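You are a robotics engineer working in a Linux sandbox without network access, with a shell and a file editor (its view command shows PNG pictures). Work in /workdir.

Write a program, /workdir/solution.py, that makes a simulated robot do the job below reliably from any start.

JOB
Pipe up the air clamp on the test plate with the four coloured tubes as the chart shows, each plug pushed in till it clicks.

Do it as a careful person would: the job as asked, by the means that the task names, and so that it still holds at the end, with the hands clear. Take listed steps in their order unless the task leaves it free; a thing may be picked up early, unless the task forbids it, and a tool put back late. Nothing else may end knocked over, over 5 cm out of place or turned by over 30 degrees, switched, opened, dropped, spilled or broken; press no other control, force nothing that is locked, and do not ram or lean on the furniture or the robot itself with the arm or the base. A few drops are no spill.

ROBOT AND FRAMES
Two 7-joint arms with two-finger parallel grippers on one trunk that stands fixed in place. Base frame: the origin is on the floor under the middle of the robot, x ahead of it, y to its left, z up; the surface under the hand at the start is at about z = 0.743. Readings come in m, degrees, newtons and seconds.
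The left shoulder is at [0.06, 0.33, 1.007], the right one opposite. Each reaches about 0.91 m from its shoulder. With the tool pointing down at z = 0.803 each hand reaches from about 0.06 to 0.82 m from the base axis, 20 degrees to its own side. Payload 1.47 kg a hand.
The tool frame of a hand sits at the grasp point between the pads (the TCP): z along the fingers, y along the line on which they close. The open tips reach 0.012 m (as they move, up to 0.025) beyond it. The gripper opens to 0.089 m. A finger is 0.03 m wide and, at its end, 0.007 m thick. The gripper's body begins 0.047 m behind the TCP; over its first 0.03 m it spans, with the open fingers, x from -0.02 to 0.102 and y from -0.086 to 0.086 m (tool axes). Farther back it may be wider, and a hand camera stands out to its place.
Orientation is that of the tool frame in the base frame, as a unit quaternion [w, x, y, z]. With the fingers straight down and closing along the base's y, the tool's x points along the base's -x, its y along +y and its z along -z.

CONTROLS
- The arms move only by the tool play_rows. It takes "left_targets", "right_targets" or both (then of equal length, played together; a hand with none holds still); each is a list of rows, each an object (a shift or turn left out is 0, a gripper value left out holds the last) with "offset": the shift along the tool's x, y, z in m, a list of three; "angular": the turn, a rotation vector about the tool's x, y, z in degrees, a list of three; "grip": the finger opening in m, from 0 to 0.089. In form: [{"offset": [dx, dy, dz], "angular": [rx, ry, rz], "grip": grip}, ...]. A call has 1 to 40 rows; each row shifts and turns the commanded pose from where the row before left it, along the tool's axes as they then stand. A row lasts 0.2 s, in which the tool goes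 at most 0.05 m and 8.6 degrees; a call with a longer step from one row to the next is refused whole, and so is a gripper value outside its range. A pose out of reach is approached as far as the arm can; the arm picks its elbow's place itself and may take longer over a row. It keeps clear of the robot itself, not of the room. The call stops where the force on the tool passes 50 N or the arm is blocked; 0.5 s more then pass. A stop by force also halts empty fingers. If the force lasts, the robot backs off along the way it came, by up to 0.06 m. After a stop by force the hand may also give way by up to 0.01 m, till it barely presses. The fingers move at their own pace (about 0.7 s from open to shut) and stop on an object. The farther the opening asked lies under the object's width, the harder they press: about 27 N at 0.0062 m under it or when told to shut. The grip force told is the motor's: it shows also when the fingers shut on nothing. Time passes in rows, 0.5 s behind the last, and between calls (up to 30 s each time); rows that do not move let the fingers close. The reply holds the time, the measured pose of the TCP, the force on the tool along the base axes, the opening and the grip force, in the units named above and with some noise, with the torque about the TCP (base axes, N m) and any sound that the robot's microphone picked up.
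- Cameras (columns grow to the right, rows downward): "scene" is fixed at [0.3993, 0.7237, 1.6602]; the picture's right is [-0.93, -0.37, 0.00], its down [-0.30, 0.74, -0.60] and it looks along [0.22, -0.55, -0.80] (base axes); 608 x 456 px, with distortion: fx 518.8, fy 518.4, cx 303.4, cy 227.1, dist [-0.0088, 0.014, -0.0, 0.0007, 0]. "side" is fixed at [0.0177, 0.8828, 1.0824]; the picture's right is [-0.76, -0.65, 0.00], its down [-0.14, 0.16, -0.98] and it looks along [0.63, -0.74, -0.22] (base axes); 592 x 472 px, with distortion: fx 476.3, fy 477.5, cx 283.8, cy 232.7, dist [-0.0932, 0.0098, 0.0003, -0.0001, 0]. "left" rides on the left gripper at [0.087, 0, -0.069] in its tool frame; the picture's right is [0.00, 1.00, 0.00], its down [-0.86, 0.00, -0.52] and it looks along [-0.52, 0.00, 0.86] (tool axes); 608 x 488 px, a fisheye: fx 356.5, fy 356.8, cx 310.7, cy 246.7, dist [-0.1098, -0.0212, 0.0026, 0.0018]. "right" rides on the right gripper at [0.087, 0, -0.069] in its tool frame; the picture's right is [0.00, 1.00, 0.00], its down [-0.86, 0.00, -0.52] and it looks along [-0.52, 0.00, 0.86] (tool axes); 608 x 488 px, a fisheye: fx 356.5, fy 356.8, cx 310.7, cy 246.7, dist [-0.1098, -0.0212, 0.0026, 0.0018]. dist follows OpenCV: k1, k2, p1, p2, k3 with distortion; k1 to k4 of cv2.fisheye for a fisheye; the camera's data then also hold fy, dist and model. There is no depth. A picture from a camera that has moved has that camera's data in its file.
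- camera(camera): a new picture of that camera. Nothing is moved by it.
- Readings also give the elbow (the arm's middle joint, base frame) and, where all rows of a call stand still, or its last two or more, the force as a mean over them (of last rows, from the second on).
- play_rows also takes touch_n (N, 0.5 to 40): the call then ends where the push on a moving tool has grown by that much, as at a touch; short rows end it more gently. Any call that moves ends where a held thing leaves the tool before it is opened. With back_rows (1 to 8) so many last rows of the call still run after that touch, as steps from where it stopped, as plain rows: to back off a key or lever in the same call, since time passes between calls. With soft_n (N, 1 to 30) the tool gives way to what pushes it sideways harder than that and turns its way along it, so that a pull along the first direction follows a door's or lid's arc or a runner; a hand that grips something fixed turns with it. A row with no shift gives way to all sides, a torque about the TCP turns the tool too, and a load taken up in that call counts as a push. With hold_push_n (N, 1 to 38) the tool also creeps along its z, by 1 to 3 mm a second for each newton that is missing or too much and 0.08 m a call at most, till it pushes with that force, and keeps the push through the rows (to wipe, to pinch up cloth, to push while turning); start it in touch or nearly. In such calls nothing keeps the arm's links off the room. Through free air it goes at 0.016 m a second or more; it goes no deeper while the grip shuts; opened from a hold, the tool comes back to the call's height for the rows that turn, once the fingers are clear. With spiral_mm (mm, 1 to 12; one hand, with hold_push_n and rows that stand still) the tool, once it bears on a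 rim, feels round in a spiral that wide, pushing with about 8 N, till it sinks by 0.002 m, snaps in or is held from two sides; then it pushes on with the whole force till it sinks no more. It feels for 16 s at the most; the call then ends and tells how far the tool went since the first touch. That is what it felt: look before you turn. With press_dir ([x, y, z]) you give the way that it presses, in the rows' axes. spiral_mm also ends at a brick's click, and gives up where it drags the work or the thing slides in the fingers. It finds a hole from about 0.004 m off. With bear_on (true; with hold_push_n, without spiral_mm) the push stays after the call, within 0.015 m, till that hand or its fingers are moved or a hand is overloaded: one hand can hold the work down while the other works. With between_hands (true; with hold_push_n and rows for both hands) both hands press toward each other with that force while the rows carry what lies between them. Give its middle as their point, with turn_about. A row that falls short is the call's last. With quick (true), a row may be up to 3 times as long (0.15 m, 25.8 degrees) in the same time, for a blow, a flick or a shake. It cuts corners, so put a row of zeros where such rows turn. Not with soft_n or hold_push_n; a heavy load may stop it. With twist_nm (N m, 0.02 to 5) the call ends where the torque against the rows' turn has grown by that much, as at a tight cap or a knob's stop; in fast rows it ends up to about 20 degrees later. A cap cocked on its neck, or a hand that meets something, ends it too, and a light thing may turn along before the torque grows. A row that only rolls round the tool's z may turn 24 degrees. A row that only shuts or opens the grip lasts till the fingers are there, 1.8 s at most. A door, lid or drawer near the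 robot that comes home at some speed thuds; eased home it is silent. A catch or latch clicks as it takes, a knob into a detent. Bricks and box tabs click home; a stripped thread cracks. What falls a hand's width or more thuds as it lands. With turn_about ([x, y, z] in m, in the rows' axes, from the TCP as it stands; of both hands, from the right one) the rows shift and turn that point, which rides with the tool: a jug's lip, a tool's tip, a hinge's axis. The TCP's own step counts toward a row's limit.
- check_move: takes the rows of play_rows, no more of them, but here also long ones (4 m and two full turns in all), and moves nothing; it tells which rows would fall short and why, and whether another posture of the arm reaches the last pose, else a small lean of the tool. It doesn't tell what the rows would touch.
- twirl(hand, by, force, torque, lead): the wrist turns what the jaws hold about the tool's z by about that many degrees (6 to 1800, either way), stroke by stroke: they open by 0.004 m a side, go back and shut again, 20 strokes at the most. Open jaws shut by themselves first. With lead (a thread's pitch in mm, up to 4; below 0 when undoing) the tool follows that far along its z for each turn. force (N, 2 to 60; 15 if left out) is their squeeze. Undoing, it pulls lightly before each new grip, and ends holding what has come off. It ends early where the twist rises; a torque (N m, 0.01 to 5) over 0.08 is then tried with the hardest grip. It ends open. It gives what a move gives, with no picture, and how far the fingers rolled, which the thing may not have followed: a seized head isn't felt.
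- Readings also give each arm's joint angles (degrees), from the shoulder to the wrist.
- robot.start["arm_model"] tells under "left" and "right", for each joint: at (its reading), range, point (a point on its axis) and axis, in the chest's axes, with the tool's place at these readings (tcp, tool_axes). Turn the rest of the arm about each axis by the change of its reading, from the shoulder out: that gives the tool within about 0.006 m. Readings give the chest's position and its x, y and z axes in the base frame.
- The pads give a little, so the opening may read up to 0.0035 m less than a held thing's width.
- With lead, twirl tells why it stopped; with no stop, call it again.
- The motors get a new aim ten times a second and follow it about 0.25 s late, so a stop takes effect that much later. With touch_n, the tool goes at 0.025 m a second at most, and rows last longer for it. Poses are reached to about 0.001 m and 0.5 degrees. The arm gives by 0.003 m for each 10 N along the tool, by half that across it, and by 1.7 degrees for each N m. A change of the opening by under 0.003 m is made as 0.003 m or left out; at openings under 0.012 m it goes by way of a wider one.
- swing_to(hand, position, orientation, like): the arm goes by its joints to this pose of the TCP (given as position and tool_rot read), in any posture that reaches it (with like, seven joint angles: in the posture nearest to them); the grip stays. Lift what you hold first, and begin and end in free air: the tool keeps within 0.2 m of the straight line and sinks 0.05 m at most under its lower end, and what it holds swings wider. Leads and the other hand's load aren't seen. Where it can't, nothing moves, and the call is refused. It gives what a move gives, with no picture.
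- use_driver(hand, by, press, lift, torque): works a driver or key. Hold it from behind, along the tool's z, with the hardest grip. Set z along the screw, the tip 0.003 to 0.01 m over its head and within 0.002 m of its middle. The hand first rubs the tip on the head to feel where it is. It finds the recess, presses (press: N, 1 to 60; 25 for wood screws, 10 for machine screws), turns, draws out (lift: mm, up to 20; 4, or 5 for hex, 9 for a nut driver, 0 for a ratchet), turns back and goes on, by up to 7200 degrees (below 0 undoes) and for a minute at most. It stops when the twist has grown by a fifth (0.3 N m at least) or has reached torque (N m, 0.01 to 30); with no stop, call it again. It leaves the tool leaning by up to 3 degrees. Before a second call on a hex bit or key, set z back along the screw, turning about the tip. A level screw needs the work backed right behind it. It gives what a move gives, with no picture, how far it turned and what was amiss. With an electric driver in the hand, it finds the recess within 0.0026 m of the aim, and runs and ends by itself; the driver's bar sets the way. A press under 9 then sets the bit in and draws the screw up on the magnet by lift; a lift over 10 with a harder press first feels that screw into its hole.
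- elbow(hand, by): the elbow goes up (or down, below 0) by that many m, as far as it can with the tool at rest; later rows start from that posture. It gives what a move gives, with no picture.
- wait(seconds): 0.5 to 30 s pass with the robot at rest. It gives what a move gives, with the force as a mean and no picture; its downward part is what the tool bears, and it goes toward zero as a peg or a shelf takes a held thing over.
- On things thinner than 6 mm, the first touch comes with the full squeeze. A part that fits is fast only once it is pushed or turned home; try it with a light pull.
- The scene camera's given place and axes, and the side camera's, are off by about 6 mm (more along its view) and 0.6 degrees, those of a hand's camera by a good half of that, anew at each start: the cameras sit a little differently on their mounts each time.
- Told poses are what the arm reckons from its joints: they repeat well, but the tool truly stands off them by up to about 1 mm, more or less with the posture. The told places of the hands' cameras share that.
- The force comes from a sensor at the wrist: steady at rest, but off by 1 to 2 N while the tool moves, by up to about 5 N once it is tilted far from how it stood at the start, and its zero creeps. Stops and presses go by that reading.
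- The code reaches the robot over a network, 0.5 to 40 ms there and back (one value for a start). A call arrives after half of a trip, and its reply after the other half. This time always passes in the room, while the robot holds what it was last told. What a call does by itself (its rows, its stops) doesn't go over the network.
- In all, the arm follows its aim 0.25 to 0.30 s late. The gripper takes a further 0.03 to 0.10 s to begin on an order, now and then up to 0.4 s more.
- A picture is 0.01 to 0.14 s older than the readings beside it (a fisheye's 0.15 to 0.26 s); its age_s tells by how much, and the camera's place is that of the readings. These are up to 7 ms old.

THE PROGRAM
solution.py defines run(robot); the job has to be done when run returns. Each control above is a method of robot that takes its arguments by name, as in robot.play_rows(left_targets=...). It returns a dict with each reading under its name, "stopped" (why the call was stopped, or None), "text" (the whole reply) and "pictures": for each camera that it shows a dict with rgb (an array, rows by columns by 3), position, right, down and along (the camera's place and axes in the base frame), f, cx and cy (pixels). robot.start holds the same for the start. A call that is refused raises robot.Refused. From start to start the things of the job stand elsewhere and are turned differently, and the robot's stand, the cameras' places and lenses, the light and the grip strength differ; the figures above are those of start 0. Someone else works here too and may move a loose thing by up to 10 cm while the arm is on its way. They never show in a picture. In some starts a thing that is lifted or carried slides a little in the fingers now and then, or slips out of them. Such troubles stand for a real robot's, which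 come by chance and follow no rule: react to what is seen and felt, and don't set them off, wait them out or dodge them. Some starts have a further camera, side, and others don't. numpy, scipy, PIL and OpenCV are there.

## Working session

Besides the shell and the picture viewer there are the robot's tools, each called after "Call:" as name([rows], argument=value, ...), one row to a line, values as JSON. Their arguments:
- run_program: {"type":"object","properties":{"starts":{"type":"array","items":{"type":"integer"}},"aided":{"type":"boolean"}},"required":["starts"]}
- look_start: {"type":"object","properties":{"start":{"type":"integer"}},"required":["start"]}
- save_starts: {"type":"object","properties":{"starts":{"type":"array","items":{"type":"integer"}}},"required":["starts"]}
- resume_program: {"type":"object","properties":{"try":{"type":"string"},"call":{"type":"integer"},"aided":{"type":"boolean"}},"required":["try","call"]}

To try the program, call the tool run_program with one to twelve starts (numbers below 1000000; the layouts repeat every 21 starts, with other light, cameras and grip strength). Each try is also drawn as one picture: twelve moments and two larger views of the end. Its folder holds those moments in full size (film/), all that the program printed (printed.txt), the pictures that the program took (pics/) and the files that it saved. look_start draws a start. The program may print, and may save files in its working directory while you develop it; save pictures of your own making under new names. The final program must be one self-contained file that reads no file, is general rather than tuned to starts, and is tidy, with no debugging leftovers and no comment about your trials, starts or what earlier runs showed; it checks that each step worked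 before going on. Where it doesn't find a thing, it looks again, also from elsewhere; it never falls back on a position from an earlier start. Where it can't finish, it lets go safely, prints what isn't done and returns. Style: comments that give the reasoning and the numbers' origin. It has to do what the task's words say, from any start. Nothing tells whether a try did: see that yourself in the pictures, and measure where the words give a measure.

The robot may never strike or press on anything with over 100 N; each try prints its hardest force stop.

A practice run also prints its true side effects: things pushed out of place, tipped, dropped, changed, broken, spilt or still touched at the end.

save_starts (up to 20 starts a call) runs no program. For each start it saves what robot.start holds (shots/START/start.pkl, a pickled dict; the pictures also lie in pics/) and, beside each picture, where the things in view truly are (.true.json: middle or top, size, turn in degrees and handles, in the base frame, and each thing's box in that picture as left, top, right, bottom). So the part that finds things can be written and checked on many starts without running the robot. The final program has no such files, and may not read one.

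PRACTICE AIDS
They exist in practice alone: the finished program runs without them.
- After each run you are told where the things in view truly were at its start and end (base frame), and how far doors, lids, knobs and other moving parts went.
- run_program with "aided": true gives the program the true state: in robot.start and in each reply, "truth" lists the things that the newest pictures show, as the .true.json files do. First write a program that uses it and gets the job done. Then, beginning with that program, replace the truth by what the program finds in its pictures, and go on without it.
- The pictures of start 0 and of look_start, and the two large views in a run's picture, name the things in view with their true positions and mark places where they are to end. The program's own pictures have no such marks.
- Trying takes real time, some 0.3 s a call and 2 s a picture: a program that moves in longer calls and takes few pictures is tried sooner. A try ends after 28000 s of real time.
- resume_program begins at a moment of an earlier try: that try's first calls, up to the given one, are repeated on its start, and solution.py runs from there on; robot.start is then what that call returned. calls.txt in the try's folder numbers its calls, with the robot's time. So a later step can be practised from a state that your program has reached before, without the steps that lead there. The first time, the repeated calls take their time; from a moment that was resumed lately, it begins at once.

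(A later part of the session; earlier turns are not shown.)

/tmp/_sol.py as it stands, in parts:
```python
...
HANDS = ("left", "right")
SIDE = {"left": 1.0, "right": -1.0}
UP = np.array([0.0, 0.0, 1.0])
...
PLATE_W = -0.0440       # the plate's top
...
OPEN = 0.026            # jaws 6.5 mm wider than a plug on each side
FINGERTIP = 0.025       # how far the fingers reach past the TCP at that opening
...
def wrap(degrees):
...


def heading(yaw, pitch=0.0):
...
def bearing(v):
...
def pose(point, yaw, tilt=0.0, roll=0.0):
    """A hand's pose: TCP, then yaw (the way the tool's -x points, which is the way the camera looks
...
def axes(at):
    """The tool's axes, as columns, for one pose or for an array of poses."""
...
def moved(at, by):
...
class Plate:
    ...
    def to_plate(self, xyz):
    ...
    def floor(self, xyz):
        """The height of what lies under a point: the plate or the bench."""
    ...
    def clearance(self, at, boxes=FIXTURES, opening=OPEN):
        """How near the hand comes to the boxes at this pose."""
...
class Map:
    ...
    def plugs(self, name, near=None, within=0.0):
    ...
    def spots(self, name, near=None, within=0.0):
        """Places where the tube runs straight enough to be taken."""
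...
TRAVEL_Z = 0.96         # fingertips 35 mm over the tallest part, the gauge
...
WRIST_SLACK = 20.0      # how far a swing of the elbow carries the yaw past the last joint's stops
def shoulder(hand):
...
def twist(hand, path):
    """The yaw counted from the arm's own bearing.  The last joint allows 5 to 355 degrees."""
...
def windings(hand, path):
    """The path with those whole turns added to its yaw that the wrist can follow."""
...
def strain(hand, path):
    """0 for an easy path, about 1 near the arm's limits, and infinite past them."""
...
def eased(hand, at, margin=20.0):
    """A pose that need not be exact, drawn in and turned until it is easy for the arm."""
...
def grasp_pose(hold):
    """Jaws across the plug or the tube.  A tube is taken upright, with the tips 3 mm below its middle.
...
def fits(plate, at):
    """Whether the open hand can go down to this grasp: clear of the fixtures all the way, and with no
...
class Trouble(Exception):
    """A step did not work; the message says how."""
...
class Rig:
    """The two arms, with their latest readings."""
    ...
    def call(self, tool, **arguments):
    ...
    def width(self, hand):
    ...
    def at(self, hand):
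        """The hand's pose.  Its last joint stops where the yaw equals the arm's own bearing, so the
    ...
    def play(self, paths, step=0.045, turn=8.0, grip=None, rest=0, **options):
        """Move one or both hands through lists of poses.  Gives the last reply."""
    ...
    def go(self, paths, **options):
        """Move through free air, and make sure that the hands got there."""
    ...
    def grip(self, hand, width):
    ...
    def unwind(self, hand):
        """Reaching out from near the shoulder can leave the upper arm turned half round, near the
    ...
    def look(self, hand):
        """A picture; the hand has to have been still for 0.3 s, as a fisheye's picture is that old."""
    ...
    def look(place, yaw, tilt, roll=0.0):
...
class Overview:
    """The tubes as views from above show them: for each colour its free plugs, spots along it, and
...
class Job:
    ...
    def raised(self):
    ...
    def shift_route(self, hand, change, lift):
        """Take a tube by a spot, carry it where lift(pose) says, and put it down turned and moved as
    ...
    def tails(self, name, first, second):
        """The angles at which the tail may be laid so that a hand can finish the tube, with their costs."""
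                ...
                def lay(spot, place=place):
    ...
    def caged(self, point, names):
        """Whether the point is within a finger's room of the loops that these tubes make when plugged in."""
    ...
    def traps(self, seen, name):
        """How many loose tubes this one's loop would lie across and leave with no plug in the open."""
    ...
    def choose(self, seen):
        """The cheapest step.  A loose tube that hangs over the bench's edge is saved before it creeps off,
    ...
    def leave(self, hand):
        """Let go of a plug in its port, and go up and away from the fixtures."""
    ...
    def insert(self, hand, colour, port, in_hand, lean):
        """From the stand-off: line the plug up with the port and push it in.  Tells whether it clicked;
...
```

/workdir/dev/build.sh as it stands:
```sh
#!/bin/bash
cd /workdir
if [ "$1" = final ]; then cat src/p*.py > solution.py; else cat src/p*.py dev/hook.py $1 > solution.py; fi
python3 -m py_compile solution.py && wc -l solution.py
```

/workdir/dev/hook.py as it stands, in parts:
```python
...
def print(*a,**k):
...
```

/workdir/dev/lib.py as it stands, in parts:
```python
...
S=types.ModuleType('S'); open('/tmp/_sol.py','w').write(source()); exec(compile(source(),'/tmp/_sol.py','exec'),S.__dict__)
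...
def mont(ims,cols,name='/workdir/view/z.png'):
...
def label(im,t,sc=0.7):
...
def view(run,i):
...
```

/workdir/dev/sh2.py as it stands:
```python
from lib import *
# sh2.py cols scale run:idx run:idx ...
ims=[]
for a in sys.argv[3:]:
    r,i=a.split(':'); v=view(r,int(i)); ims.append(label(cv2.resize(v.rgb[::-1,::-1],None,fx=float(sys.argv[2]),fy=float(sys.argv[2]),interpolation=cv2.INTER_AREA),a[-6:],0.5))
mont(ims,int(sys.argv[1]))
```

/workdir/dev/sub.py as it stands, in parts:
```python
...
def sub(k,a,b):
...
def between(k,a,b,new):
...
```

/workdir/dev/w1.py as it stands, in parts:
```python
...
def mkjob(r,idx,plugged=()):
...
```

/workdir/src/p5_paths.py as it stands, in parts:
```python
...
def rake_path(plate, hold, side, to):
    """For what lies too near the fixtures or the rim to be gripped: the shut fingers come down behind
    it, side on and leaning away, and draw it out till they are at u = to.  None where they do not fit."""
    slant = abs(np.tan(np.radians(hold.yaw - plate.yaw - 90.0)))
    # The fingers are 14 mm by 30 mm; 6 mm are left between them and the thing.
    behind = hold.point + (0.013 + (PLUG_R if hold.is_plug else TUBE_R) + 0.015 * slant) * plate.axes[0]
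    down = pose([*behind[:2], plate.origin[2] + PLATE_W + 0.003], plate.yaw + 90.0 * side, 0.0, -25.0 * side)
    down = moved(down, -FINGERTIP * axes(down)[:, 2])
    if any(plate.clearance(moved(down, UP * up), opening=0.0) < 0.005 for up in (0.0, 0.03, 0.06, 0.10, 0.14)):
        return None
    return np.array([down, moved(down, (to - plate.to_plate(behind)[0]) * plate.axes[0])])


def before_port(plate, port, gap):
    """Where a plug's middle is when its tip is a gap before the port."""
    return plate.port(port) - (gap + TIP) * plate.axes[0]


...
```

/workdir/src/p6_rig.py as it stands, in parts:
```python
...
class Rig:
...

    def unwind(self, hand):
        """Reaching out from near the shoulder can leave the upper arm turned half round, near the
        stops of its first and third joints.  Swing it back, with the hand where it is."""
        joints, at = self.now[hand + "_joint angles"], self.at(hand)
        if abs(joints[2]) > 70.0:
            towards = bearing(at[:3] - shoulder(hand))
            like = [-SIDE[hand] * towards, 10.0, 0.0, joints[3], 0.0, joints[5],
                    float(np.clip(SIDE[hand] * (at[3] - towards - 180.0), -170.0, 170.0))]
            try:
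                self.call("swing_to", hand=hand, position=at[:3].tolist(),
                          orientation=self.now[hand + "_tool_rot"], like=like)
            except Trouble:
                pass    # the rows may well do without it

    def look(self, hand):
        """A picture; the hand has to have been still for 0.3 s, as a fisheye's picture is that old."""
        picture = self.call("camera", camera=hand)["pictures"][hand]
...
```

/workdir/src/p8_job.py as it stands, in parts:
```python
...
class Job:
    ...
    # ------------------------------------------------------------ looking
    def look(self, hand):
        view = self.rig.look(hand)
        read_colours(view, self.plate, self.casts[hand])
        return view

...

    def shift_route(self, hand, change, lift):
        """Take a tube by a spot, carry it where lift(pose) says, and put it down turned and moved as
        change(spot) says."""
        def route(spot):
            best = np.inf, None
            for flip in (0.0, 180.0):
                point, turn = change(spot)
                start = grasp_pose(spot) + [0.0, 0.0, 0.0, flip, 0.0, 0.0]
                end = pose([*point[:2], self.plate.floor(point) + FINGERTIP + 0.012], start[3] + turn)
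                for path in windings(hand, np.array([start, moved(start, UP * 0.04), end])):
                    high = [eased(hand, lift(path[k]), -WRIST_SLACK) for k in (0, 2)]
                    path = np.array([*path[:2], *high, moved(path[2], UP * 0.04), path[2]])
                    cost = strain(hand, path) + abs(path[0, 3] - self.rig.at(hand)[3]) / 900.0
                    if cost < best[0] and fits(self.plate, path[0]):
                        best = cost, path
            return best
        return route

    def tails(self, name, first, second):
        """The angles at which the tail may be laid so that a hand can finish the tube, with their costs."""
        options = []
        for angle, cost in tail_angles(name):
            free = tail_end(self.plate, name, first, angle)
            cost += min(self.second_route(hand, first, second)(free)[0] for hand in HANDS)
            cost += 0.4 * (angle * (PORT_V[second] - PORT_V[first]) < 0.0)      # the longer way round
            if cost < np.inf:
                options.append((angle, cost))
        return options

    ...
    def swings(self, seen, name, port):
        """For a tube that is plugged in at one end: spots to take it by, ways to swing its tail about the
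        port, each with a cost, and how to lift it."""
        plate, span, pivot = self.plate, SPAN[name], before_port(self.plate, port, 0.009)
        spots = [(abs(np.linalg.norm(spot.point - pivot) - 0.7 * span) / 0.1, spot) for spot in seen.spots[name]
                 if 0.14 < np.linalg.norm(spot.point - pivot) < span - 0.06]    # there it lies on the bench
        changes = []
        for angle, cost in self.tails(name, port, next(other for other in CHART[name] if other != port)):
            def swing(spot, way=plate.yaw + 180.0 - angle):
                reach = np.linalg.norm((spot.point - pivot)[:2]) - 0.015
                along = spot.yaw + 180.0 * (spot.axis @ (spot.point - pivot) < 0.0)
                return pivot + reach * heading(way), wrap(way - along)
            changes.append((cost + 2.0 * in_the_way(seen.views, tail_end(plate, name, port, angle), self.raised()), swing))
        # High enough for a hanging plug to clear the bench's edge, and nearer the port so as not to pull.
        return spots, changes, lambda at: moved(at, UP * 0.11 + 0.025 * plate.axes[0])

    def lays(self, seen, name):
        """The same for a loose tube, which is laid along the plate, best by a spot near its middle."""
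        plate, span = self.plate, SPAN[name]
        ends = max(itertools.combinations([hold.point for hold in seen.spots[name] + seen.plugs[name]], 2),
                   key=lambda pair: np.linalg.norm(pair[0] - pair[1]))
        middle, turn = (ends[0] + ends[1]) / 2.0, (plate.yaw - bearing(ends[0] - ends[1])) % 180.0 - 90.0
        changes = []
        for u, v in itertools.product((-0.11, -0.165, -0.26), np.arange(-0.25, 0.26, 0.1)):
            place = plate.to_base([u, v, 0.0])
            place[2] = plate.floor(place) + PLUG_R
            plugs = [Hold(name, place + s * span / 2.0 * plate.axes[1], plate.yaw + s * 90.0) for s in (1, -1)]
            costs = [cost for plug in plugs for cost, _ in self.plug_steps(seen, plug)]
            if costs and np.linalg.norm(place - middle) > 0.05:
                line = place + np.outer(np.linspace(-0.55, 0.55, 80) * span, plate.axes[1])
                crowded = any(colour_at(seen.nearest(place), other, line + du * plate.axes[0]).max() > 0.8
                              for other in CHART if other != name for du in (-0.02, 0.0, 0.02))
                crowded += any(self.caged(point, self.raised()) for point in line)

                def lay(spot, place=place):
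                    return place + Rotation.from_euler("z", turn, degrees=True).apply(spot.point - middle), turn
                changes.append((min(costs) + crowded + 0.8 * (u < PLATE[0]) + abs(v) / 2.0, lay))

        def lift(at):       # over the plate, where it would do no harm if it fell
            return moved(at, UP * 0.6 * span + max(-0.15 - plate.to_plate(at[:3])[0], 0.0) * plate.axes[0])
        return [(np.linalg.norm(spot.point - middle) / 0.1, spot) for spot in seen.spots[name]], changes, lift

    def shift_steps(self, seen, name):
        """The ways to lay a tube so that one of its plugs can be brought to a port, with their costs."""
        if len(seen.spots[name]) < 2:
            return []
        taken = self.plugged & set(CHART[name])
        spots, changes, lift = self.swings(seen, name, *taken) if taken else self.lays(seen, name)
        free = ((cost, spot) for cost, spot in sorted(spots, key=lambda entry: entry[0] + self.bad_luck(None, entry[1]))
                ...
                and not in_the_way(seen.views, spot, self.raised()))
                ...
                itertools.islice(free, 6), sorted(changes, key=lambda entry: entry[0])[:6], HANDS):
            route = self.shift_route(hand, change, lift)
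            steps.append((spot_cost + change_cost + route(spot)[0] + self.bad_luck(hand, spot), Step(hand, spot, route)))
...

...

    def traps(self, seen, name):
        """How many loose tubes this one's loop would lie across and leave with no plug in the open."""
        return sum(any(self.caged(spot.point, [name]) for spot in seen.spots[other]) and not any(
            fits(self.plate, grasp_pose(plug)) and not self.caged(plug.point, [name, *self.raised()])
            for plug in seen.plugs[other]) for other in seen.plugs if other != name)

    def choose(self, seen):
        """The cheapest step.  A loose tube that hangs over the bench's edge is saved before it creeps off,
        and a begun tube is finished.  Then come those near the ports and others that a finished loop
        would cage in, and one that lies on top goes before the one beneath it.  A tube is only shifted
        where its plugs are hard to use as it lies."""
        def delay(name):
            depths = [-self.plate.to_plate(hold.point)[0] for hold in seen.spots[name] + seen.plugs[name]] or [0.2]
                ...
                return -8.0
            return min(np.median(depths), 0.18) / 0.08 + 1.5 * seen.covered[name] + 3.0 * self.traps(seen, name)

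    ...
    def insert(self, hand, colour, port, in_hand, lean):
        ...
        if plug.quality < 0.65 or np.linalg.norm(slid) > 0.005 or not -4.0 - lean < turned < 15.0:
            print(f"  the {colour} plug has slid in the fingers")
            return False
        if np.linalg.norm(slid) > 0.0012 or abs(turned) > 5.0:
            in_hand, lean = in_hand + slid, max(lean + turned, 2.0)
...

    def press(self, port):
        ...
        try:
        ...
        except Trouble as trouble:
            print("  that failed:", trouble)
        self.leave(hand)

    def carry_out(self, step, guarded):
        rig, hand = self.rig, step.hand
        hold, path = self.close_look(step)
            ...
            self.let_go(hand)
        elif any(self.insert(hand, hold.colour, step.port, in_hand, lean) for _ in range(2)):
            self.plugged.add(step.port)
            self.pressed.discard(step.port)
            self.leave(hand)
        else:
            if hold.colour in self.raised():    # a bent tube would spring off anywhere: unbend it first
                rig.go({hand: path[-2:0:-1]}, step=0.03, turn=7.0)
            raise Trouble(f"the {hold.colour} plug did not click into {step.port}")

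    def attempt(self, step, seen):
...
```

```bash
cd /workdir; grep -n -A40 "green plug at \[ 0.441" runs/022_start120/dbg.txt | cut -c1-330 | head -34; echo; grep -A32 "yellow tube at \[ 0.537 -0.358" runs/022_start117/dbg.txt | cut -c1-200
```

```text
435:right hand: green plug at [ 0.441 -0.344  0.745] to a better place
436-   t744.1 play l [0.3985, 0.5293, 1.0817, 60.4, -8.0, -0.3] w0.0264 F[0.3, 0.0, -0.1] J[-31, -11, -2, 108, 4, 89, -152] r [0.4519, -0.3434, 0.9104, 89.7, 0.3, -25.2] w0.0259 F[0.4, -0.4, 0.0] J[-26, -27, 28, 159, 32, 22, 65]  
437-   t745.3 play r [0.452, -0.3434, 0.9105, 89.8, -0.0, -24.9] w0.0000 F[1.3, -0.6, 0.2] J[-26, -27, 28, 159, 31, 22, 66]  
438-   t747.6 play r [0.4523, -0.3443, 0.7905, 89.8, 0.0, -25.3] w0.0000 F[1.0, -0.5, -0.3] J[3, 7, 7, 145, 120, -6, -21]  
439-   t748.6 play r [0.4517, -0.3435, 0.7821, 89.9, 0.3, -24.7] w0.0000 F[1.0, -0.4, -0.7] J[7, 9, 2, 144, 124, -5, -26]  
440-   t749.3 play r [0.4515, -0.3443, 0.7834, 89.9, -0.3, -25.0] w0.0000 F[0.6, -0.2, -0.3] J[11, 9, -1, 143, 128, -5, -29]  
441-   t750.1 play r [0.4515, -0.344, 0.782, 89.9, 0.1, -25.2] w0.0000 F[1.1, -0.6, -0.1] J[11, 9, -2, 144, 128, -4, -30]  
442-   t752.8 play r [0.4518, -0.344, 0.7689, 89.9, 0.1, -25.2] w0.0000 F[0.7, -0.7, 0.6] J[18, 12, -10, 142, 136, -2, -38] stopped in row 11 (right hand): the force on the tool changed by as much as was  
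443-   t755.6 play r [0.4144, -0.3438, 0.7744, 89.7, 0.1, -25.2] w0.0000 F[1.1, -0.6, 0.1] J[27, 6, -20, 148, 146, -2, -48] stopped in row 11 (right hand): the force on the tool changed by as much as was  
444-   t757.6 play r [0.4144, -0.3441, 0.8542, 89.8, -0.0, -25.2] w0.0000 F[0.7, -0.5, -0.1] J[81, -25, -65, 151, 114, -31, -20]  
445-   t758.8 play r [0.4144, -0.3441, 0.8541, 89.8, -0.0, -25.2] w0.0259 F[0.7, -0.1, -0.1] J[81, -25, -65, 151, 114, -31, -20]  
446-   t762.4 play l [0.5594, 0.0491, 1.0389, 0.1, -8.0, -0.1] w0.0264 F[0.5, 0.0, -0.1] J[9, 29, 28, 68, -8, 93, -145] r [0.5385, -0.3502, 1.0277, 20.5, -6.7, -3.5] w0.0259 F[0.3, -0.1, 0.5] J[176, -41, -169, 50, 167, -95, -16]  ['right hand out of reach, approached as far as the arm can: row 13 (row 13: joint 1, 6 at its end (
447-   t763.2 play l [0.5593, 0.0494, 1.039, -0.4, -8.0, -0.1] w0.0264 F[0.4, 0.0, 0.0] J[9, 29, 28, 68, -8, 93, -146] r [0.5384, -0.3502, 1.0278, 19.9, -6.2, -3.1] w0.0259 F[0.2, -0.1, 0.3] J[175, -41, -168, 50, 168, -94, -16]  ['right hand out of reach, approached as far as the arm can: row 1 (row 1: joint 1, 6 at its end (1 i
448-  that failed: a pose was out of reach
449-   t764.1 play l [0.5593, 0.0494, 1.0389, -0.4, -8.0, -0.1] w0.0264 F[0.4, -0.1, 0.1] J[9, 29, 28, 68, -8, 93, -146] r [0.5385, -0.3503, 1.0278, 19.4, -6.2, -3.1] w0.0259 F[0.0, 0.0, 0.3] J[175, -41, -168, 50, 168, -94, -16]  ['right hand out of reach, approached as far as the arm can: row 2 (row 2: joint 1, 6 at its end (1 
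450-   t764.9 play l [0.56, 0.0502, 1.039, 0.4, -7.7, 0.4] w0.0264 F[0.3, 0.0, -0.2] J[10, 29, 28, 68, -9, 93, -145] r [0.5385, -0.3503, 1.0277, 19.0, -6.3, -3.1] w0.0259 F[0.1, -0.2, 0.7] J[175, -41, -168, 50, 168, -94, -15]  ['right hand out of reach, approached as far as the arm can: row 1 (row 1: joint 1, 6 at its end (1 is 
451-  that failed: a pose was out of reach
452-   t765.9 play l [0.5592, 0.0491, 1.0396, -0.2, -8.4, 0.1] w0.0264 F[0.3, -0.1, -0.1] J[10, 30, 28, 67, -9, 94, -145] r [0.5394, -0.3506, 1.0275, 18.0, -5.9, -2.8] w0.0259 F[0.2, -0.3, 0.6] J[175, -41, -168, 50, 168, -94, -14]  ['right hand out of reach, approached as far as the arm can: row 2 (row 2: joint 1, 6 at its end (
453-   t766.7 play l [0.5588, 0.0494, 1.0389, -0.2, -8.0, -0.1] w0.0264 F[0.5, 0.0, 0.1] J[9, 29, 28, 68, -8, 92, -146] r [0.5394, -0.3506, 1.0273, 17.5, -5.9, -2.8] w0.0259 F[0.1, -0.2, 0.3] J[175, -41, -168, 50, 168, -94, -14]  ['right hand out of reach, approached as far as the arm can: row 1 (row 1: joint 1, 6 at its end (1 
454-  that failed: a pose was out of reach
455-   t767.6 play l [0.5589, 0.0494, 1.0391, -0.2, -7.9, -0.1] w0.0264 F[0.5, 0.1, 0.0] J[9, 29, 28, 68, -8, 92, -146] r [0.5394, -0.3506, 1.0274, 17.0, -5.9, -2.8] w0.0259 F[-0.2, -0.4, 0.5] J[175, -42, -168, 50, 168, -94, -13]  ['right hand out of reach, approached as far as the arm can: row 2 (row 2: joint 1, 6 at its end (1
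456-   t768.4 play l [0.5605, 0.0499, 1.0392, 0.2, -7.9, -0.1] w0.0264 F[0.4, 0.0, 0.3] J[9, 29, 28, 68, -8, 93, -145] r [0.5397, -0.3505, 1.0262, 16.4, -5.9, -2.9] w0.0259 F[-0.3, -0.3, -0.1] J[175, -42, -168, 50, 168, -94, -13]  ['right hand out of reach, approached as far as the arm can: row 1 (row 1: joint 1, 6 at its end (1
457-  that failed: a pose was out of reach
458-   t769.4 play l [0.5589, 0.0494, 1.0389, -0.2, -7.9, -0.1] w0.0264 F[0.4, 0.1, 0.0] J[9, 29, 28, 68, -8, 92, -146] r [0.5406, -0.3511, 1.0265, 16.0, -5.7, -2.3] w0.0259 F[0.1, 0.0, 0.9] J[175, -42, -168, 50, 168, -94, -13]  ['right hand out of reach, approached as far as the arm can: row 2 (row 2: joint 1, 6 at its end (1 i
459-   t770.2 play l [0.5591, 0.0493, 1.039, -0.1, -8.1, 0.6] w0.0264 F[0.4, 0.2, 0.0] J[10, 30, 28, 67, -9, 93, -145] r [0.5406, -0.3511, 1.0265, 16.0, -5.7, -2.3] w0.0259 F[-0.3, 0.0, 0.6] J[175, -42, -168, 50, 168, -94, -13]  ['right hand out of reach, approached as far as the arm can: row 1 (row 1: joint 1, 6 at its end (1 i
460-  that failed: a pose was out of reach
461-stopped: no tube that is left can be seen and reached
462-not done: no plug is known to be home in B, REAR
463-   t770.9 play l [0.5589, 0.0493, 1.0387, -0.1, -8.1, 0.6] w0.0264 F[0.4, 0.1, 0.0] J[10, 30, 28, 67, -9, 93, -145]  
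464-   t771.7 play r [0.5406, -0.3511, 1.0265, 16.0, -5.7, -2.3] w0.0259 F[0.0, -0.2, 0.8] J[175, -42, -168, 50, 168, -94, -13]  

right hand: yellow tube at [ 0.537 -0.358  0.749] to a better place
   t694.2 swin r [0.5605, -0.2524, 1.0405, 356.7, -8.0, -0.2] w0.0255 F[-0.8, -0.6, -0.7] J[4, 12, 5, 88, 0, 87, -168]  
   t698.1 play l [0.4017, 0.5307, 1.0814, 60.2, -8.0, -0.3] w0.0260 F[0.1, 1.1, 0.5] J[-82, -14, 42, 108, 12, 91, -161] r [0.4313, -0.3291, 0.939, 255.3, -0.3, 0.0] w0.0255 F[-0.5, -0.6, -0.3] J[-4, -
   [pic 85 right  t=698.1]
   t700.7 play r [0.538, -0.3581, 0.8159, 254.8, 0.2, -0.1] w0.0255 F[-0.4, -0.6, -0.2] J[-6, 15, 2, 126, -1, 40, -77]  
   [pic 86 right  t=700.7]
hold yellow tube at [ 0.538 -0.357  0.749] 75 0 0.99
   t702.1 play r [0.5383, -0.3573, 0.7912, 255.3, -0.3, 0.1] w0.0255 F[-0.3, -0.1, -0.2] J[-6, 18, 2, 126, -1, 36, -78]  
   t702.8 play r [0.5382, -0.3564, 0.7826, 254.8, 0.2, 0.0] w0.0255 F[-0.2, -0.1, -0.5] J[-5, 19, 2, 126, -2, 35, -77]  
   t705.4 play r [0.5387, -0.3565, 0.7714, 255.3, 0.2, 0.0] w0.0255 F[-0.7, -0.4, -0.1] J[-5, 20, 2, 126, -2, 33, -77] stopped in row 10 (right hand): the force on the tool changed by as much as was  
   t706.4 play r [0.5386, -0.3565, 0.7714, 255.5, 0.2, 0.0] w0.0056 F[-0.3, -0.4, -0.3] J[-5, 20, 2, 126, -2, 33, -77]  
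   t707.5 play r [0.5379, -0.3566, 0.8112, 254.9, 0.2, 0.1] w0.0056 F[-0.5, 0.3, -1.1] J[-6, 15, 2, 126, -1, 39, -77]  
   t714.0 play r [0.5382, -0.3577, 0.9605, 254.9, -0.5, -0.2] w0.0056 F[-1.1, -0.5, -0.6] J[-6, 2, 3, 115, 0, 62, -79]  
   t718.2 play r [0.4175, -0.1558, 0.7755, 255.7, 0.2, 0.0] w0.0056 F[-0.6, -0.7, -0.1] J[10, 9, 16, 144, -5, 28, -46]  
   t719.2 play r [0.4175, -0.1557, 0.7756, 255.6, 0.3, -0.0] w0.0255 F[-0.6, -0.5, -0.2] J[10, 9, 16, 144, -5, 28, -46]  
   t720.5 play r [0.4102, -0.1562, 0.8362, 255.6, 0.1, 0.1] w0.0255 F[0.0, -0.3, -0.5] J[9, -2, 17, 144, 1, 39, -50]  
   t724.9 play l [0.5598, 0.1489, 1.0399, 0.2, -7.9, 0.1] w0.0260 F[0.0, 0.8, 0.5] J[-28, 31, 65, 80, -23, 92, -144] r [0.5602, -0.2502, 1.0401, 357.1, -8.0, 0.0] w0.0255 F[-0.4, -0.3, -0.4] J[6, 12, 
   [pic 87 left  t=724.9]
   [pic 88 right  t=724.9]
   t726.6 play l [0.5598, 0.149, 1.0399, -0.3, -8.1, -0.4] w0.0260 F[0.1, 0.8, 0.4] J[-28, 31, 65, 80, -23, 93, -144] r [0.5596, -0.2511, 1.04, 357.1, -8.0, 0.0] w0.0255 F[-0.5, -0.2, -0.6] J[6, 12, 2
   [pic 89 left  t=726.6]
   [pic 90 right  t=726.6]
   t729.1 play l [0.4692, 0.3088, 1.0403, 9.1, -7.7, 0.2] w0.0260 F[0.4, 0.7, 0.5] J[-49, -11, 47, 111, 8, 84, -175] r [0.4704, -0.4102, 1.0396, 336.7, -7.7, -0.2] w0.0255 F[-0.2, -0.4, -0.6] J[-4, -6
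   [pic 91 left  t=729.1]
   [pic 92 right  t=729.1]
   t731.6 play l [0.5599, 0.1494, 1.0395, 0.2, -8.3, -0.1] w0.0260 F[0.3, 0.9, 0.1] J[-22, 26, 55, 81, -17, 91, -148] r [0.5596, -0.2518, 1.0398, 357.0, -8.3, 0.1] w0.0255 F[-0.4, -0.5, -0.7] J[6, 12,
   [pic 93 left  t=731.6]
   [pic 94 right  t=731.6]
   t734.1 play l [0.4692, 0.308, 1.0399, 9.1, -7.9, -0.1] w0.0260 F[-0.1, 0.9, 0.6] J[-49, -10, 47, 111, 8, 84, -175] r [0.4698, -0.4108, 1.0397, 336.9, -7.9, 0.0] w0.0255 F[-0.4, -0.2, -0.8] J[-5, -5
   [pic 95 left  t=734.1]
   [pic 96 right  t=734.1]
   t736.5 play l [0.4595, 0.0999, 1.0395, 0.2, -8.0, 0.2] w0.0260 F[0.2, 1.1, 0.2] J[-32, 5, 62, 101, -1, 84, -149] r [0.4607, -0.2015, 1.0401, 359.9, -8.0, 0.2] w0.0255 F[-0.3, -0.6, -0.4] J[9, -5, 7
   [pic 97 left  t=736.5]
```

```bash
cd /workdir/dev; python3 sh2.py 2 1.0 022_start117:84 022_start117:86 022_start117:87 022_start117:88; python3 -c "
from lib import *
for i in (84,86,88,90,92):
    v=view('022_start117',i); print(i,[(t['name'],np.round(t['centre'],3).tolist()) for t in v.truth if 'yellow' in t['name']])
"
```

```text
84 [('yellow air tube', [0.535, -0.299, 0.75]), ('yellow plug', [0.524, -0.142, 0.753]), ('yellow plug', [0.519, -0.455, 0.753])]
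86 [('yellow air tube', [0.535, -0.299, 0.75]), ('yellow plug', [0.524, -0.142, 0.753]), ('yellow plug', [0.519, -0.455, 0.753])]
88 [('yellow air tube', [0.259, -0.15, 0.018]), ('yellow plug', [0.113, -0.191, 0.055]), ('yellow plug', [0.394, -0.075, 0.007])]
90 [('yellow air tube', [0.259, -0.15, 0.018]), ('yellow plug', [0.113, -0.191, 0.055]), ('yellow plug', [0.394, -0.075, 0.007])]
92 [('yellow air tube', [0.259, -0.15, 0.018]), ('yellow plug', [0.113, -0.191, 0.055]), ('yellow plug', [0.394, -0.075, 0.007])]
```

View /workdir/view/z.png

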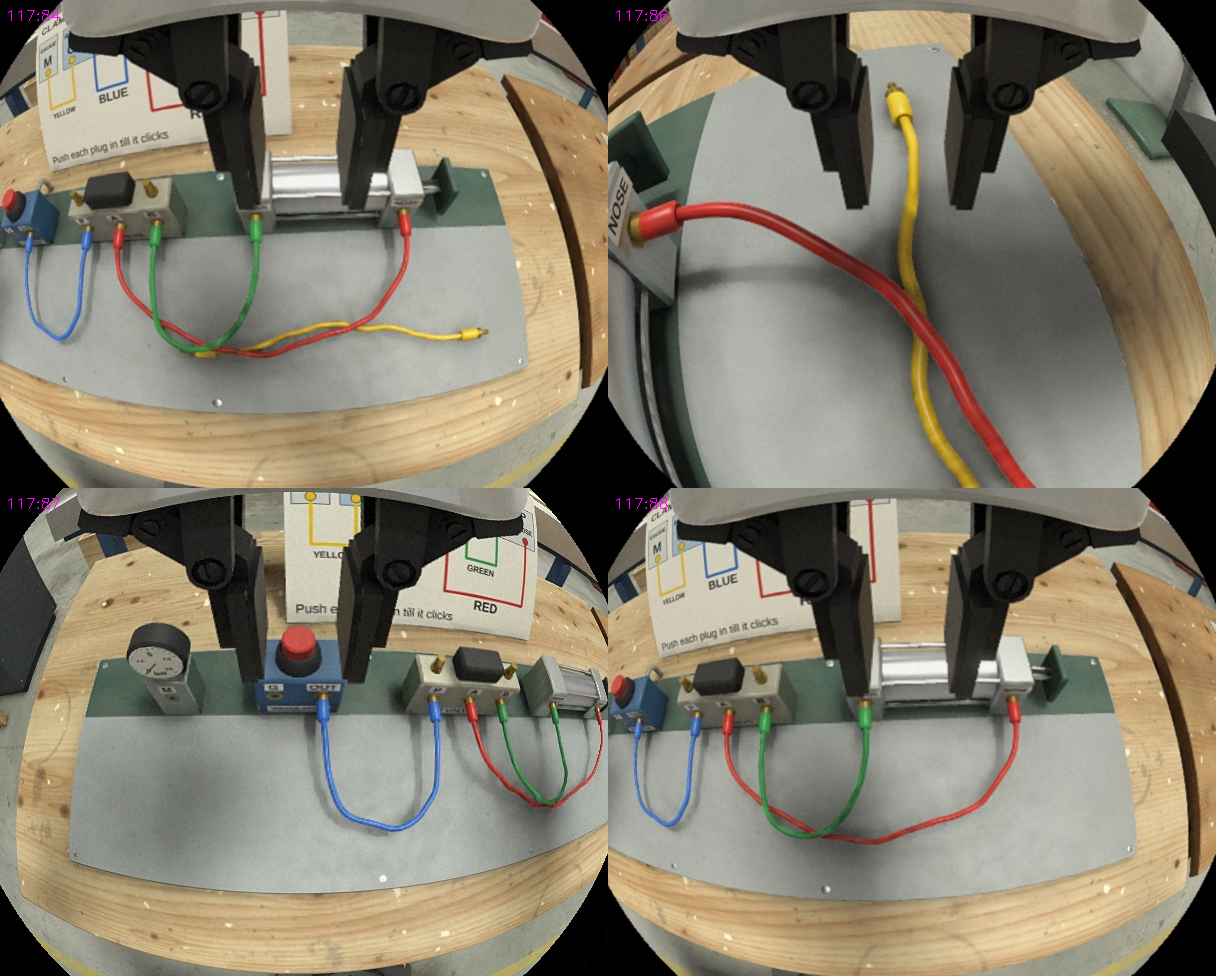

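```bash
cd /workdir; grep -n -E "70[5-7]\.[0-9]|71[0-9]\.[0-9]" runs/022_start117/calls.txt | cut -c1-150; cat > dev/e13.py <<'EOF'


def run(robot):
    rig=Rig(robot); h='right'
    def shot(k):
        from PIL import Image
        Image.fromarray(rig.call('camera',camera='scene')['pictures']['scene']['rgb']).save('s%02d.png'%k)
    shot(0)
    a=rig.at(h)
    path=[pose([0.538,-0.3577,0.9605],255),pose([0.51,-0.1557,0.9645],255.6),pose([0.4175,-0.1557,0.8155],255.6),pose([0.4175,-0.1557,0.7755],255.6)]
    k=1
    for p,n in zip(path,(2,2,4,1)):
        a=rig.at(h)
        for t in range(1,n+1):
            rig.go({h:[a+(p-a)*t/n]},step=0.03); shot(k); k+=1
    rig.grip(h,OPEN); shot(k); rig.call('wait',seconds=1.0); shot(k+1)
EOF
dev/build.sh dev/e13.py
```

```text
408:408 705.4 s play_rows
409:409 706.4 s play_rows
410:410 707.5 s play_rows
411:411 714.0 s play_rows
412:412 718.2 s play_rows
413:413 719.2 s play_rows
1519 solution.py
```

Call:
resume_program(try="022_start117", call=410, aided=true)

```text
start 117: the program ran to its end; ended at 722 s after 23 calls; force stops 0; side effects: cp yellow tube is still touched; picture: runs/023_start117/film.png
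truly, at the start (base frame, m): yellow air tube middle [0.534, -0.298, 0.75]; yellow plug middle [0.523, -0.142, 0.752], turned 1.0 degrees; yellow plug middle [0.522, -0.455, 0.752], turned 179.0 degrees; blue air tube middle [0.623, 0.06, 0.75]; blue plug middle [0.627, 0.222, 0.752], turned -5.0 degrees; blue plug middle [0.596, -0.1, 0.752], turned 173.0 degrees; red air tube middle [0.578, -0.154, 0.75]; red plug middle [0.587, 0.079, 0.752], turned -7.0 degrees; red plug middle [0.581, -0.386, 0.752], turned -171.0 degrees; green air tube middle [0.543, 0.102, 0.75]; green plug middle [0.572, 0.257, 0.752], turned -14.0 degrees; green plug middle [0.493, -0.047, 0.752], turned 165.0 degrees
truly, at the end (base frame, m): yellow air tube middle [0.465, -0.171, 0.77]; yellow plug middle [0.589, -0.228, 0.782], turned 47.0 degrees; yellow plug middle [0.345, -0.231, 0.745], turned -49.0 degrees; blue air tube middle [0.568, 0.062, 0.781]; blue plug middle [0.652, 0.0, 0.79], turned -70.0 degrees; blue plug middle [0.652, 0.125, 0.79], turned 99.0 degrees; red air tube middle [0.561, -0.21, 0.773]; red plug middle [0.652, -0.369, 0.79], turned 89.0 degrees; red plug middle [0.652, -0.05, 0.79], turned 92.0 degrees; green air tube middle [0.568, -0.155, 0.785]; green plug middle [0.652, -0.1, 0.79], turned -91.0 degrees; green plug middle [0.652, -0.211, 0.79], turned -90.0 degrees
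```

```bash
cd /workdir/dev; python3 -c "
from lib import *
ims=[label(cv2.resize(cv2.imread(f)[:,:,::-1][60:330,230:560],None,fx=1.2,fy=1.2),f[-6:-4]) for f in sorted(glob.glob('/workdir/runs/023_start117/s??.png'))]
mont(ims,4)"
```

```text
(no output)
```

View /workdir/view/z.png

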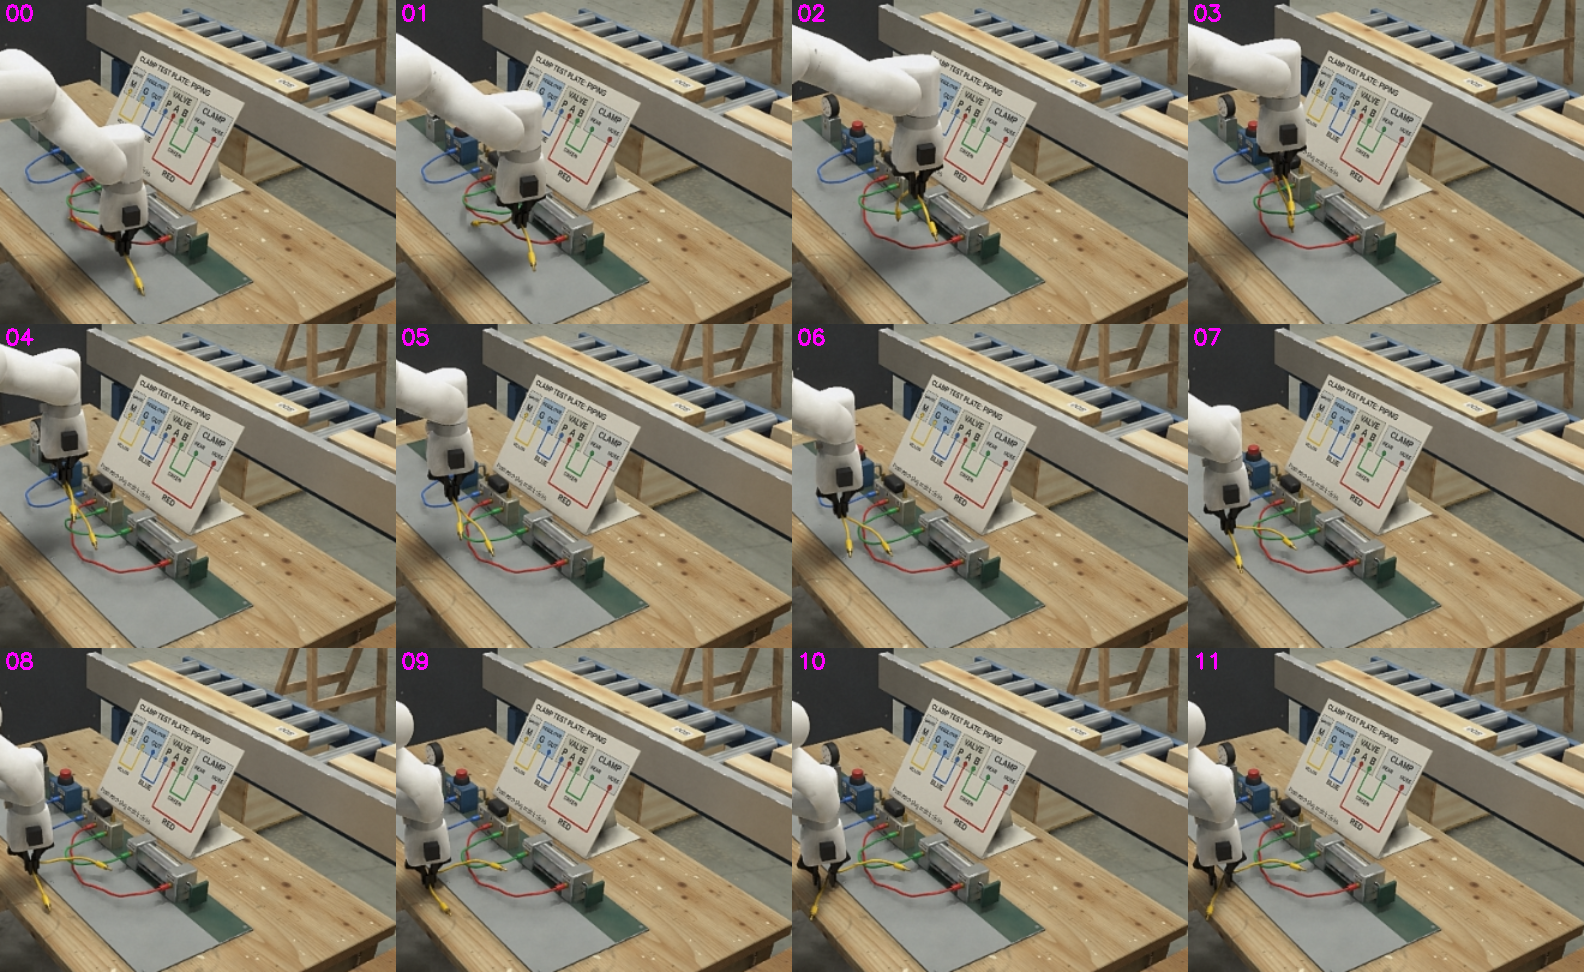

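```bash
cd /workdir/dev; cp -r ../src src_bak_022; cat sub.py; cat > a.py <<'EOF'
from sub import *
# --- laying loose tubes
between(8,'''    def shift_route(self, hand, change, lift):''','''    def tails(self''','''    def shift_route(self, hand, change):
        """Take a tube by a spot and put it down as change(spot) says: at a point, turned by an angle,
        and carried there by way of two points in the air."""
        def route(spot):
            best, (point, turn, airborne) = (np.inf, None), change(spot)
            for flip in (0.0, 180.0):
                start = grasp_pose(spot) + [0.0, 0.0, 0.0, flip, 0.0, 0.0]
                end = pose([*point[:2], self.plate.floor(point) + FINGERTIP + 0.012], start[3] + turn)
                for path in windings(hand, np.array([start, moved(start, UP * 0.04), end])):
                    high = [eased(hand, pose(via + UP * FINGERTIP, at[3]), -WRIST_SLACK) for via, at in zip(airborne, path[::2])]
                    path = np.array([*path[:2], *high, moved(path[2], UP * 0.04), path[2]])
                    cost = strain(hand, path) + abs(path[0, 3] - self.rig.at(hand)[3]) / 900.0
                    if cost < best[0] and fits(self.plate, path[0]):
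                        best = cost, path
            return best
        return route

''')
sub(8,'''        """For a tube that is plugged in at one end: spots to take it by, ways to swing its tail about the
        port, each with a cost, and how to lift it."""''','''        """For a tube that is plugged in at one end: spots to take it by and ways to swing its tail about
        the port, each with a cost."""''')
sub(8,'''                reach = np.linalg.norm((spot.point - pivot)[:2]) - 0.015
                along = spot.yaw + 180.0 * (spot.axis @ (spot.point - pivot) < 0.0)
                return pivot + reach * heading(way), wrap(way - along)
''','''                point = pivot + (np.linalg.norm((spot.point - pivot)[:2]) - 0.015) * heading(way)
                point[2] = spot.point[2]
                along = spot.yaw + 180.0 * (spot.axis @ (spot.point - pivot) < 0.0)
                # High enough for a hanging plug to clear the bench's edge, and nearer the port so as not to pull.
                return point, wrap(way - along), np.array([spot.point, point]) + UP * 0.11 + 0.025 * plate.axes[0]
''')
sub(8,'''        # High enough for a hanging plug to clear the bench's edge, and nearer the port so as not to pull.
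        return spots, changes, lambda at: moved(at, UP * 0.11 + 0.025 * plate.axes[0])
''','''        return spots, changes
''')
sub(8,'''        """The same for a loose tube, which is laid along the plate, best by a spot near its middle."""''',
'''        """The same for a loose tube, best taken near its middle.  It is laid along the plate, and carried
        over the plate too: it could spring or creep off the bench if it came down near the edge."""''')
sub(8,"itertools.product((-0.11, -0.165, -0.26), np.arange(-0.25, 0.26, 0.1))","itertools.product((-0.11, -0.15, -0.185), np.arange(-0.25, 0.26, 0.1))")
between(8,'''                def lay(spot, place=place):''','''    def shift_steps''','''                def lay(spot, place=place):
                    # The longer end has to hang clear of the loops.  It lands first, and is laid out as the
                    # hand comes down from over the tube's middle.
                    offset = Rotation.from_euler("z", turn, degrees=True).apply(spot.point - middle)
                    start = spot.point + max(-0.15 - plate.to_plate(spot.point)[0], 0.0) * plate.axes[0]
                    return place + offset, turn, np.array([start, place]) + UP * (0.65 * span + np.linalg.norm(offset))
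                changes.append((min(costs) + crowded + 0.4 * (u < -0.17) + abs(v) / 2.0, lay))
        return [(np.linalg.norm(spot.point - middle) / 0.1, spot) for spot in seen.spots[name]], changes

''')
sub(8,"spots, changes, lift = self.swings","spots, changes = self.swings")
sub(8,"self.shift_route(hand, change, lift)","self.shift_route(hand, change)")
sub(8,'''    def traps(self, seen, name):
        """How many loose tubes this one's loop would lie across and leave with no plug in the open."""
        return sum(any(self.caged(spot.point, [name]) for spot in seen.spots[other]) and not any(
            fits(self.plate, grasp_pose(plug)) and not self.caged(plug.point, [name, *self.raised()])
            for plug in seen.plugs[other]) for other in seen.plugs if other != name)
''','''    def traps(self, seen, name):
        """A cost for the loose tubes that this one's loop would lie across: by how much of them it covers,
        and more if it leaves them no plug in the open."""
        cost = 0.0
        for other in set(seen.plugs) - {name}:
            covered = [self.caged(spot.point, [name]) for spot in seen.spots[other]]
            if any(covered):
                cost += 2.0 * np.mean(covered) + 3.0 * all(
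                    self.caged(plug.point, [name, *self.raised()]) or not fits(self.plate, grasp_pose(plug))
                    for plug in seen.plugs[other])
        return cost
''')
sub(8,"+ 3.0 * self.traps(seen, name)","+ self.traps(seen, name)")
# --- rake leans only where it has to
between(5,'''    down = pose([*behind[:2], plate.origin[2] + PLATE_W + 0.003]''','''

def before_port''','''    for lean in (0.0, 25.0):
        down = pose([*behind[:2], plate.origin[2] + PLATE_W + 0.003], plate.yaw + 90.0 * side, 0.0, -lean * side)
        down = moved(down, -FINGERTIP * axes(down)[:, 2])
        if all(plate.clearance(moved(down, UP * up), opening=0.0) > 0.005 for up in (0.0, 0.03, 0.06, 0.10, 0.14)):
            return np.array([down, moved(down, (to - plate.to_plate(behind)[0]) * plate.axes[0])])
    return None
''')
sub(5,'''    it, side on and leaning away, and draw it out till they are at u = to.  None where they do not fit."""''',
'''    it, side on and if need be leaning away, and draw it out to u = to.  None where they do not fit."""''')
# --- unwinding
between(6,'''    def unwind(self, hand):''','''    def look(self''','''    def unwind(self, hand):
        """Reaching out from near the shoulder can leave the upper arm or the forearm turned half round,
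        near their joints' stops.  Swing them back, well above the bench, with the hand where it is."""
        joints = self.now[hand + "_joint angles"]
        if abs(joints[2]) < 70.0 and abs(joints[4]) < 100.0 and joints[5] > 0.0:
            return
        if self.at(hand)[2] < TRAVEL_Z + 0.05:
            self.play({hand: [moved(self.at(hand), UP * (TRAVEL_Z + 0.08 - self.at(hand)[2]))]})
        at = self.at(hand)
        turned = twist(hand, at) if joints[5] > 0.0 else twist(hand, at) % 360.0
        like = [-SIDE[hand] * bearing(at[:3] - shoulder(hand)), 10.0, 0.0, joints[3], 0.0, abs(joints[5]),
                float(np.clip(SIDE[hand] * (turned - 180.0), -170.0, 170.0))]
        with contextlib.suppress(Trouble):      # the rows may well do without it
            self.call("swing_to", hand=hand, position=at[:3].tolist(), orientation=self.now[hand + "_tool_rot"], like=like)

''')
sub(8,'''                print("  that failed:", trouble)
                again += 1
''','''                print("  that failed:", trouble)
                again += 1
                for hand in HANDS:
                    self.rig.unwind(hand)
''')
# --- a slide is told once, as what it is
sub(8,'''            print(f"  the {colour} plug has slid in the fingers")
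            return False
''','''            raise Trouble(f"the {colour} plug has slid in the fingers")
''')
sub(8,'''        elif any(self.insert(hand, hold.colour, step.port, in_hand, lean) for _ in range(2)):
            self.plugged.add(step.port)
            self.pressed.discard(step.port)
            self.leave(hand)
        else:
            if hold.colour in self.raised():    # a bent tube would spring off anywhere: unbend it first
                rig.go({hand: path[-2:0:-1]}, step=0.03, turn=7.0)
            raise Trouble(f"the {hold.colour} plug did not click into {step.port}")
''','''            return
        try:
            if not any(self.insert(hand, hold.colour, step.port, in_hand, lean) for _ in range(2)):
                raise Trouble(f"the {hold.colour} plug did not click into {step.port}")
        except Trouble:
            # A bent tube would spring off anywhere: unbend it before it is put down.
            if hold.colour in self.raised() and rig.width(hand) > 0.002:
                rig.go({hand: path[:0:-1]}, step=0.015, turn=7.0)
            raise
        self.plugged.add(step.port)
        self.pressed.discard(step.port)
        self.leave(hand)
''')
EOF
python3 a.py; cd ..; dev/build.sh; cd dev; python3 - <<'EOF'
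from w1 import *
import time
for r in sorted(glob.glob('/workdir/runs/022_start*')):
    n=os.path.basename(r)
    L=[l for l in open(r+'/dbg.txt')]
    k=next(i for i,l in enumerate(L) if l.startswith('plate')); idx=[int(l.split()[1]) for l in L[k:] if '[pic' in l][:2]
    job,V=mkjob(n,idx); t=time.time(); seen=S.Overview(V,job.plate,job.plugged); s=job.choose(seen)
    print(n[9:],int(n[9:])%21,s.hand,s.hold,s.port,{c:round(job.traps(seen,c),1) for c in seen.plugs},round(time.time()-t,1))
    if s.route and not s.port: print(s.route(s.hold)[1].round(2)[[0,2,3,5],:4].tolist())
EOF
```

```text
import glob
def F(k): return glob.glob(f'/workdir/src/p{k}_*.py')[0]
def sub(k,a,b):
    f=F(k); s=open(f).read(); assert s.count(a)==1,(f,a,s.count(a)); open(f,'w').write(s.replace(a,b))
def between(k,a,b,new):
    f=F(k); s=open(f).read(); i=s.index(a); j=s.index(b,i) if b else len(s); open(f,'w').write(s[:i]+new+s[j:])
1518 solution.py
105 0 left blue tube at [0.703 0.157 0.749] None {'yellow': np.float64(4.4), 'blue': np.float64(0.5), 'red': np.float64(8.2), 'green': np.float64(7.6)} 3.1
106 1 right red plug at [0.564 0.012 0.752] NOSE {'yellow': np.float64(2.3), 'blue': np.float64(3.7), 'red': np.float64(1.7), 'green': np.float64(1.6)} 1.0
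109 4 left blue tube at [0.614 0.113 0.749] None {'yellow': np.float64(1.1), 'blue': np.float64(0.6), 'red': np.float64(5.0), 'green': np.float64(4.8)} 4.8
[[0.61, 0.11, 0.77, -0.13], [0.61, 0.11, 1.0, -0.13], [0.56, 0.05, 1.0, 89.25], [0.57, 0.06, 0.78, 89.25]]
110 5 left green plug at [0.7   0.521 0.753] B {'yellow': np.float64(5.5), 'blue': np.float64(0.4), 'red': np.float64(2.0), 'green': np.float64(1.8)} 3.4
113 8 left blue plug at [0.515 0.456 0.752] P {'yellow': np.float64(5.2), 'blue': np.float64(3.8), 'red': np.float64(4.6), 'green': np.float64(4.4)} 3.3
114 9 left blue plug at [0.595 0.117 0.752] OUT {'yellow': np.float64(1.5), 'blue': np.float64(0.4), 'red': np.float64(5.4), 'green': np.float64(4.8)} 1.5
115 10 left green tube at [0.555 0.217 0.749] None {'yellow': np.float64(7.8), 'blue': np.float64(4.9), 'red': np.float64(4.8), 'green': np.float64(1.6)} 3.5
117 12 left blue tube at [0.637 0.069 0.749] None {'yellow': np.float64(4.2), 'blue': np.float64(1.6), 'red': np.float64(5.1), 'green': np.float64(4.5)} 3.2
[[0.64, 0.07, 0.77, 82.55], [0.64, 0.07, 1.01, 82.55], [0.51, 0.2, 1.01, 88.2], [0.53, 0.21, 0.78, 88.2]]
120 15 right blue plug at [ 0.538 -0.17   0.751] P {'yellow': np.float64(1.8), 'blue': np.float64(0.4), 'red': np.float64(1.9), 'green': np.float64(1.6)} 1.7
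121 16 left green tube at [0.699 0.117 0.75 ] None {'yellow': np.float64(7.7), 'blue': np.float64(3.9), 'red': np.float64(1.2), 'green': np.float64(0.9)} 3.2
122 17 right blue plug at [ 0.575 -0.007  0.752] P {'yellow': np.float64(2.5), 'blue': np.float64(3.3), 'red': np.float64(5.0), 'green': np.float64(4.8)} 6.0
125 20 left blue plug at [0.555 0.156 0.752] OUT {'yellow': np.float64(5.1), 'blue': np.float64(0.8), 'red': np.float64(5.0), 'green': np.float64(4.9)} 1.5
```

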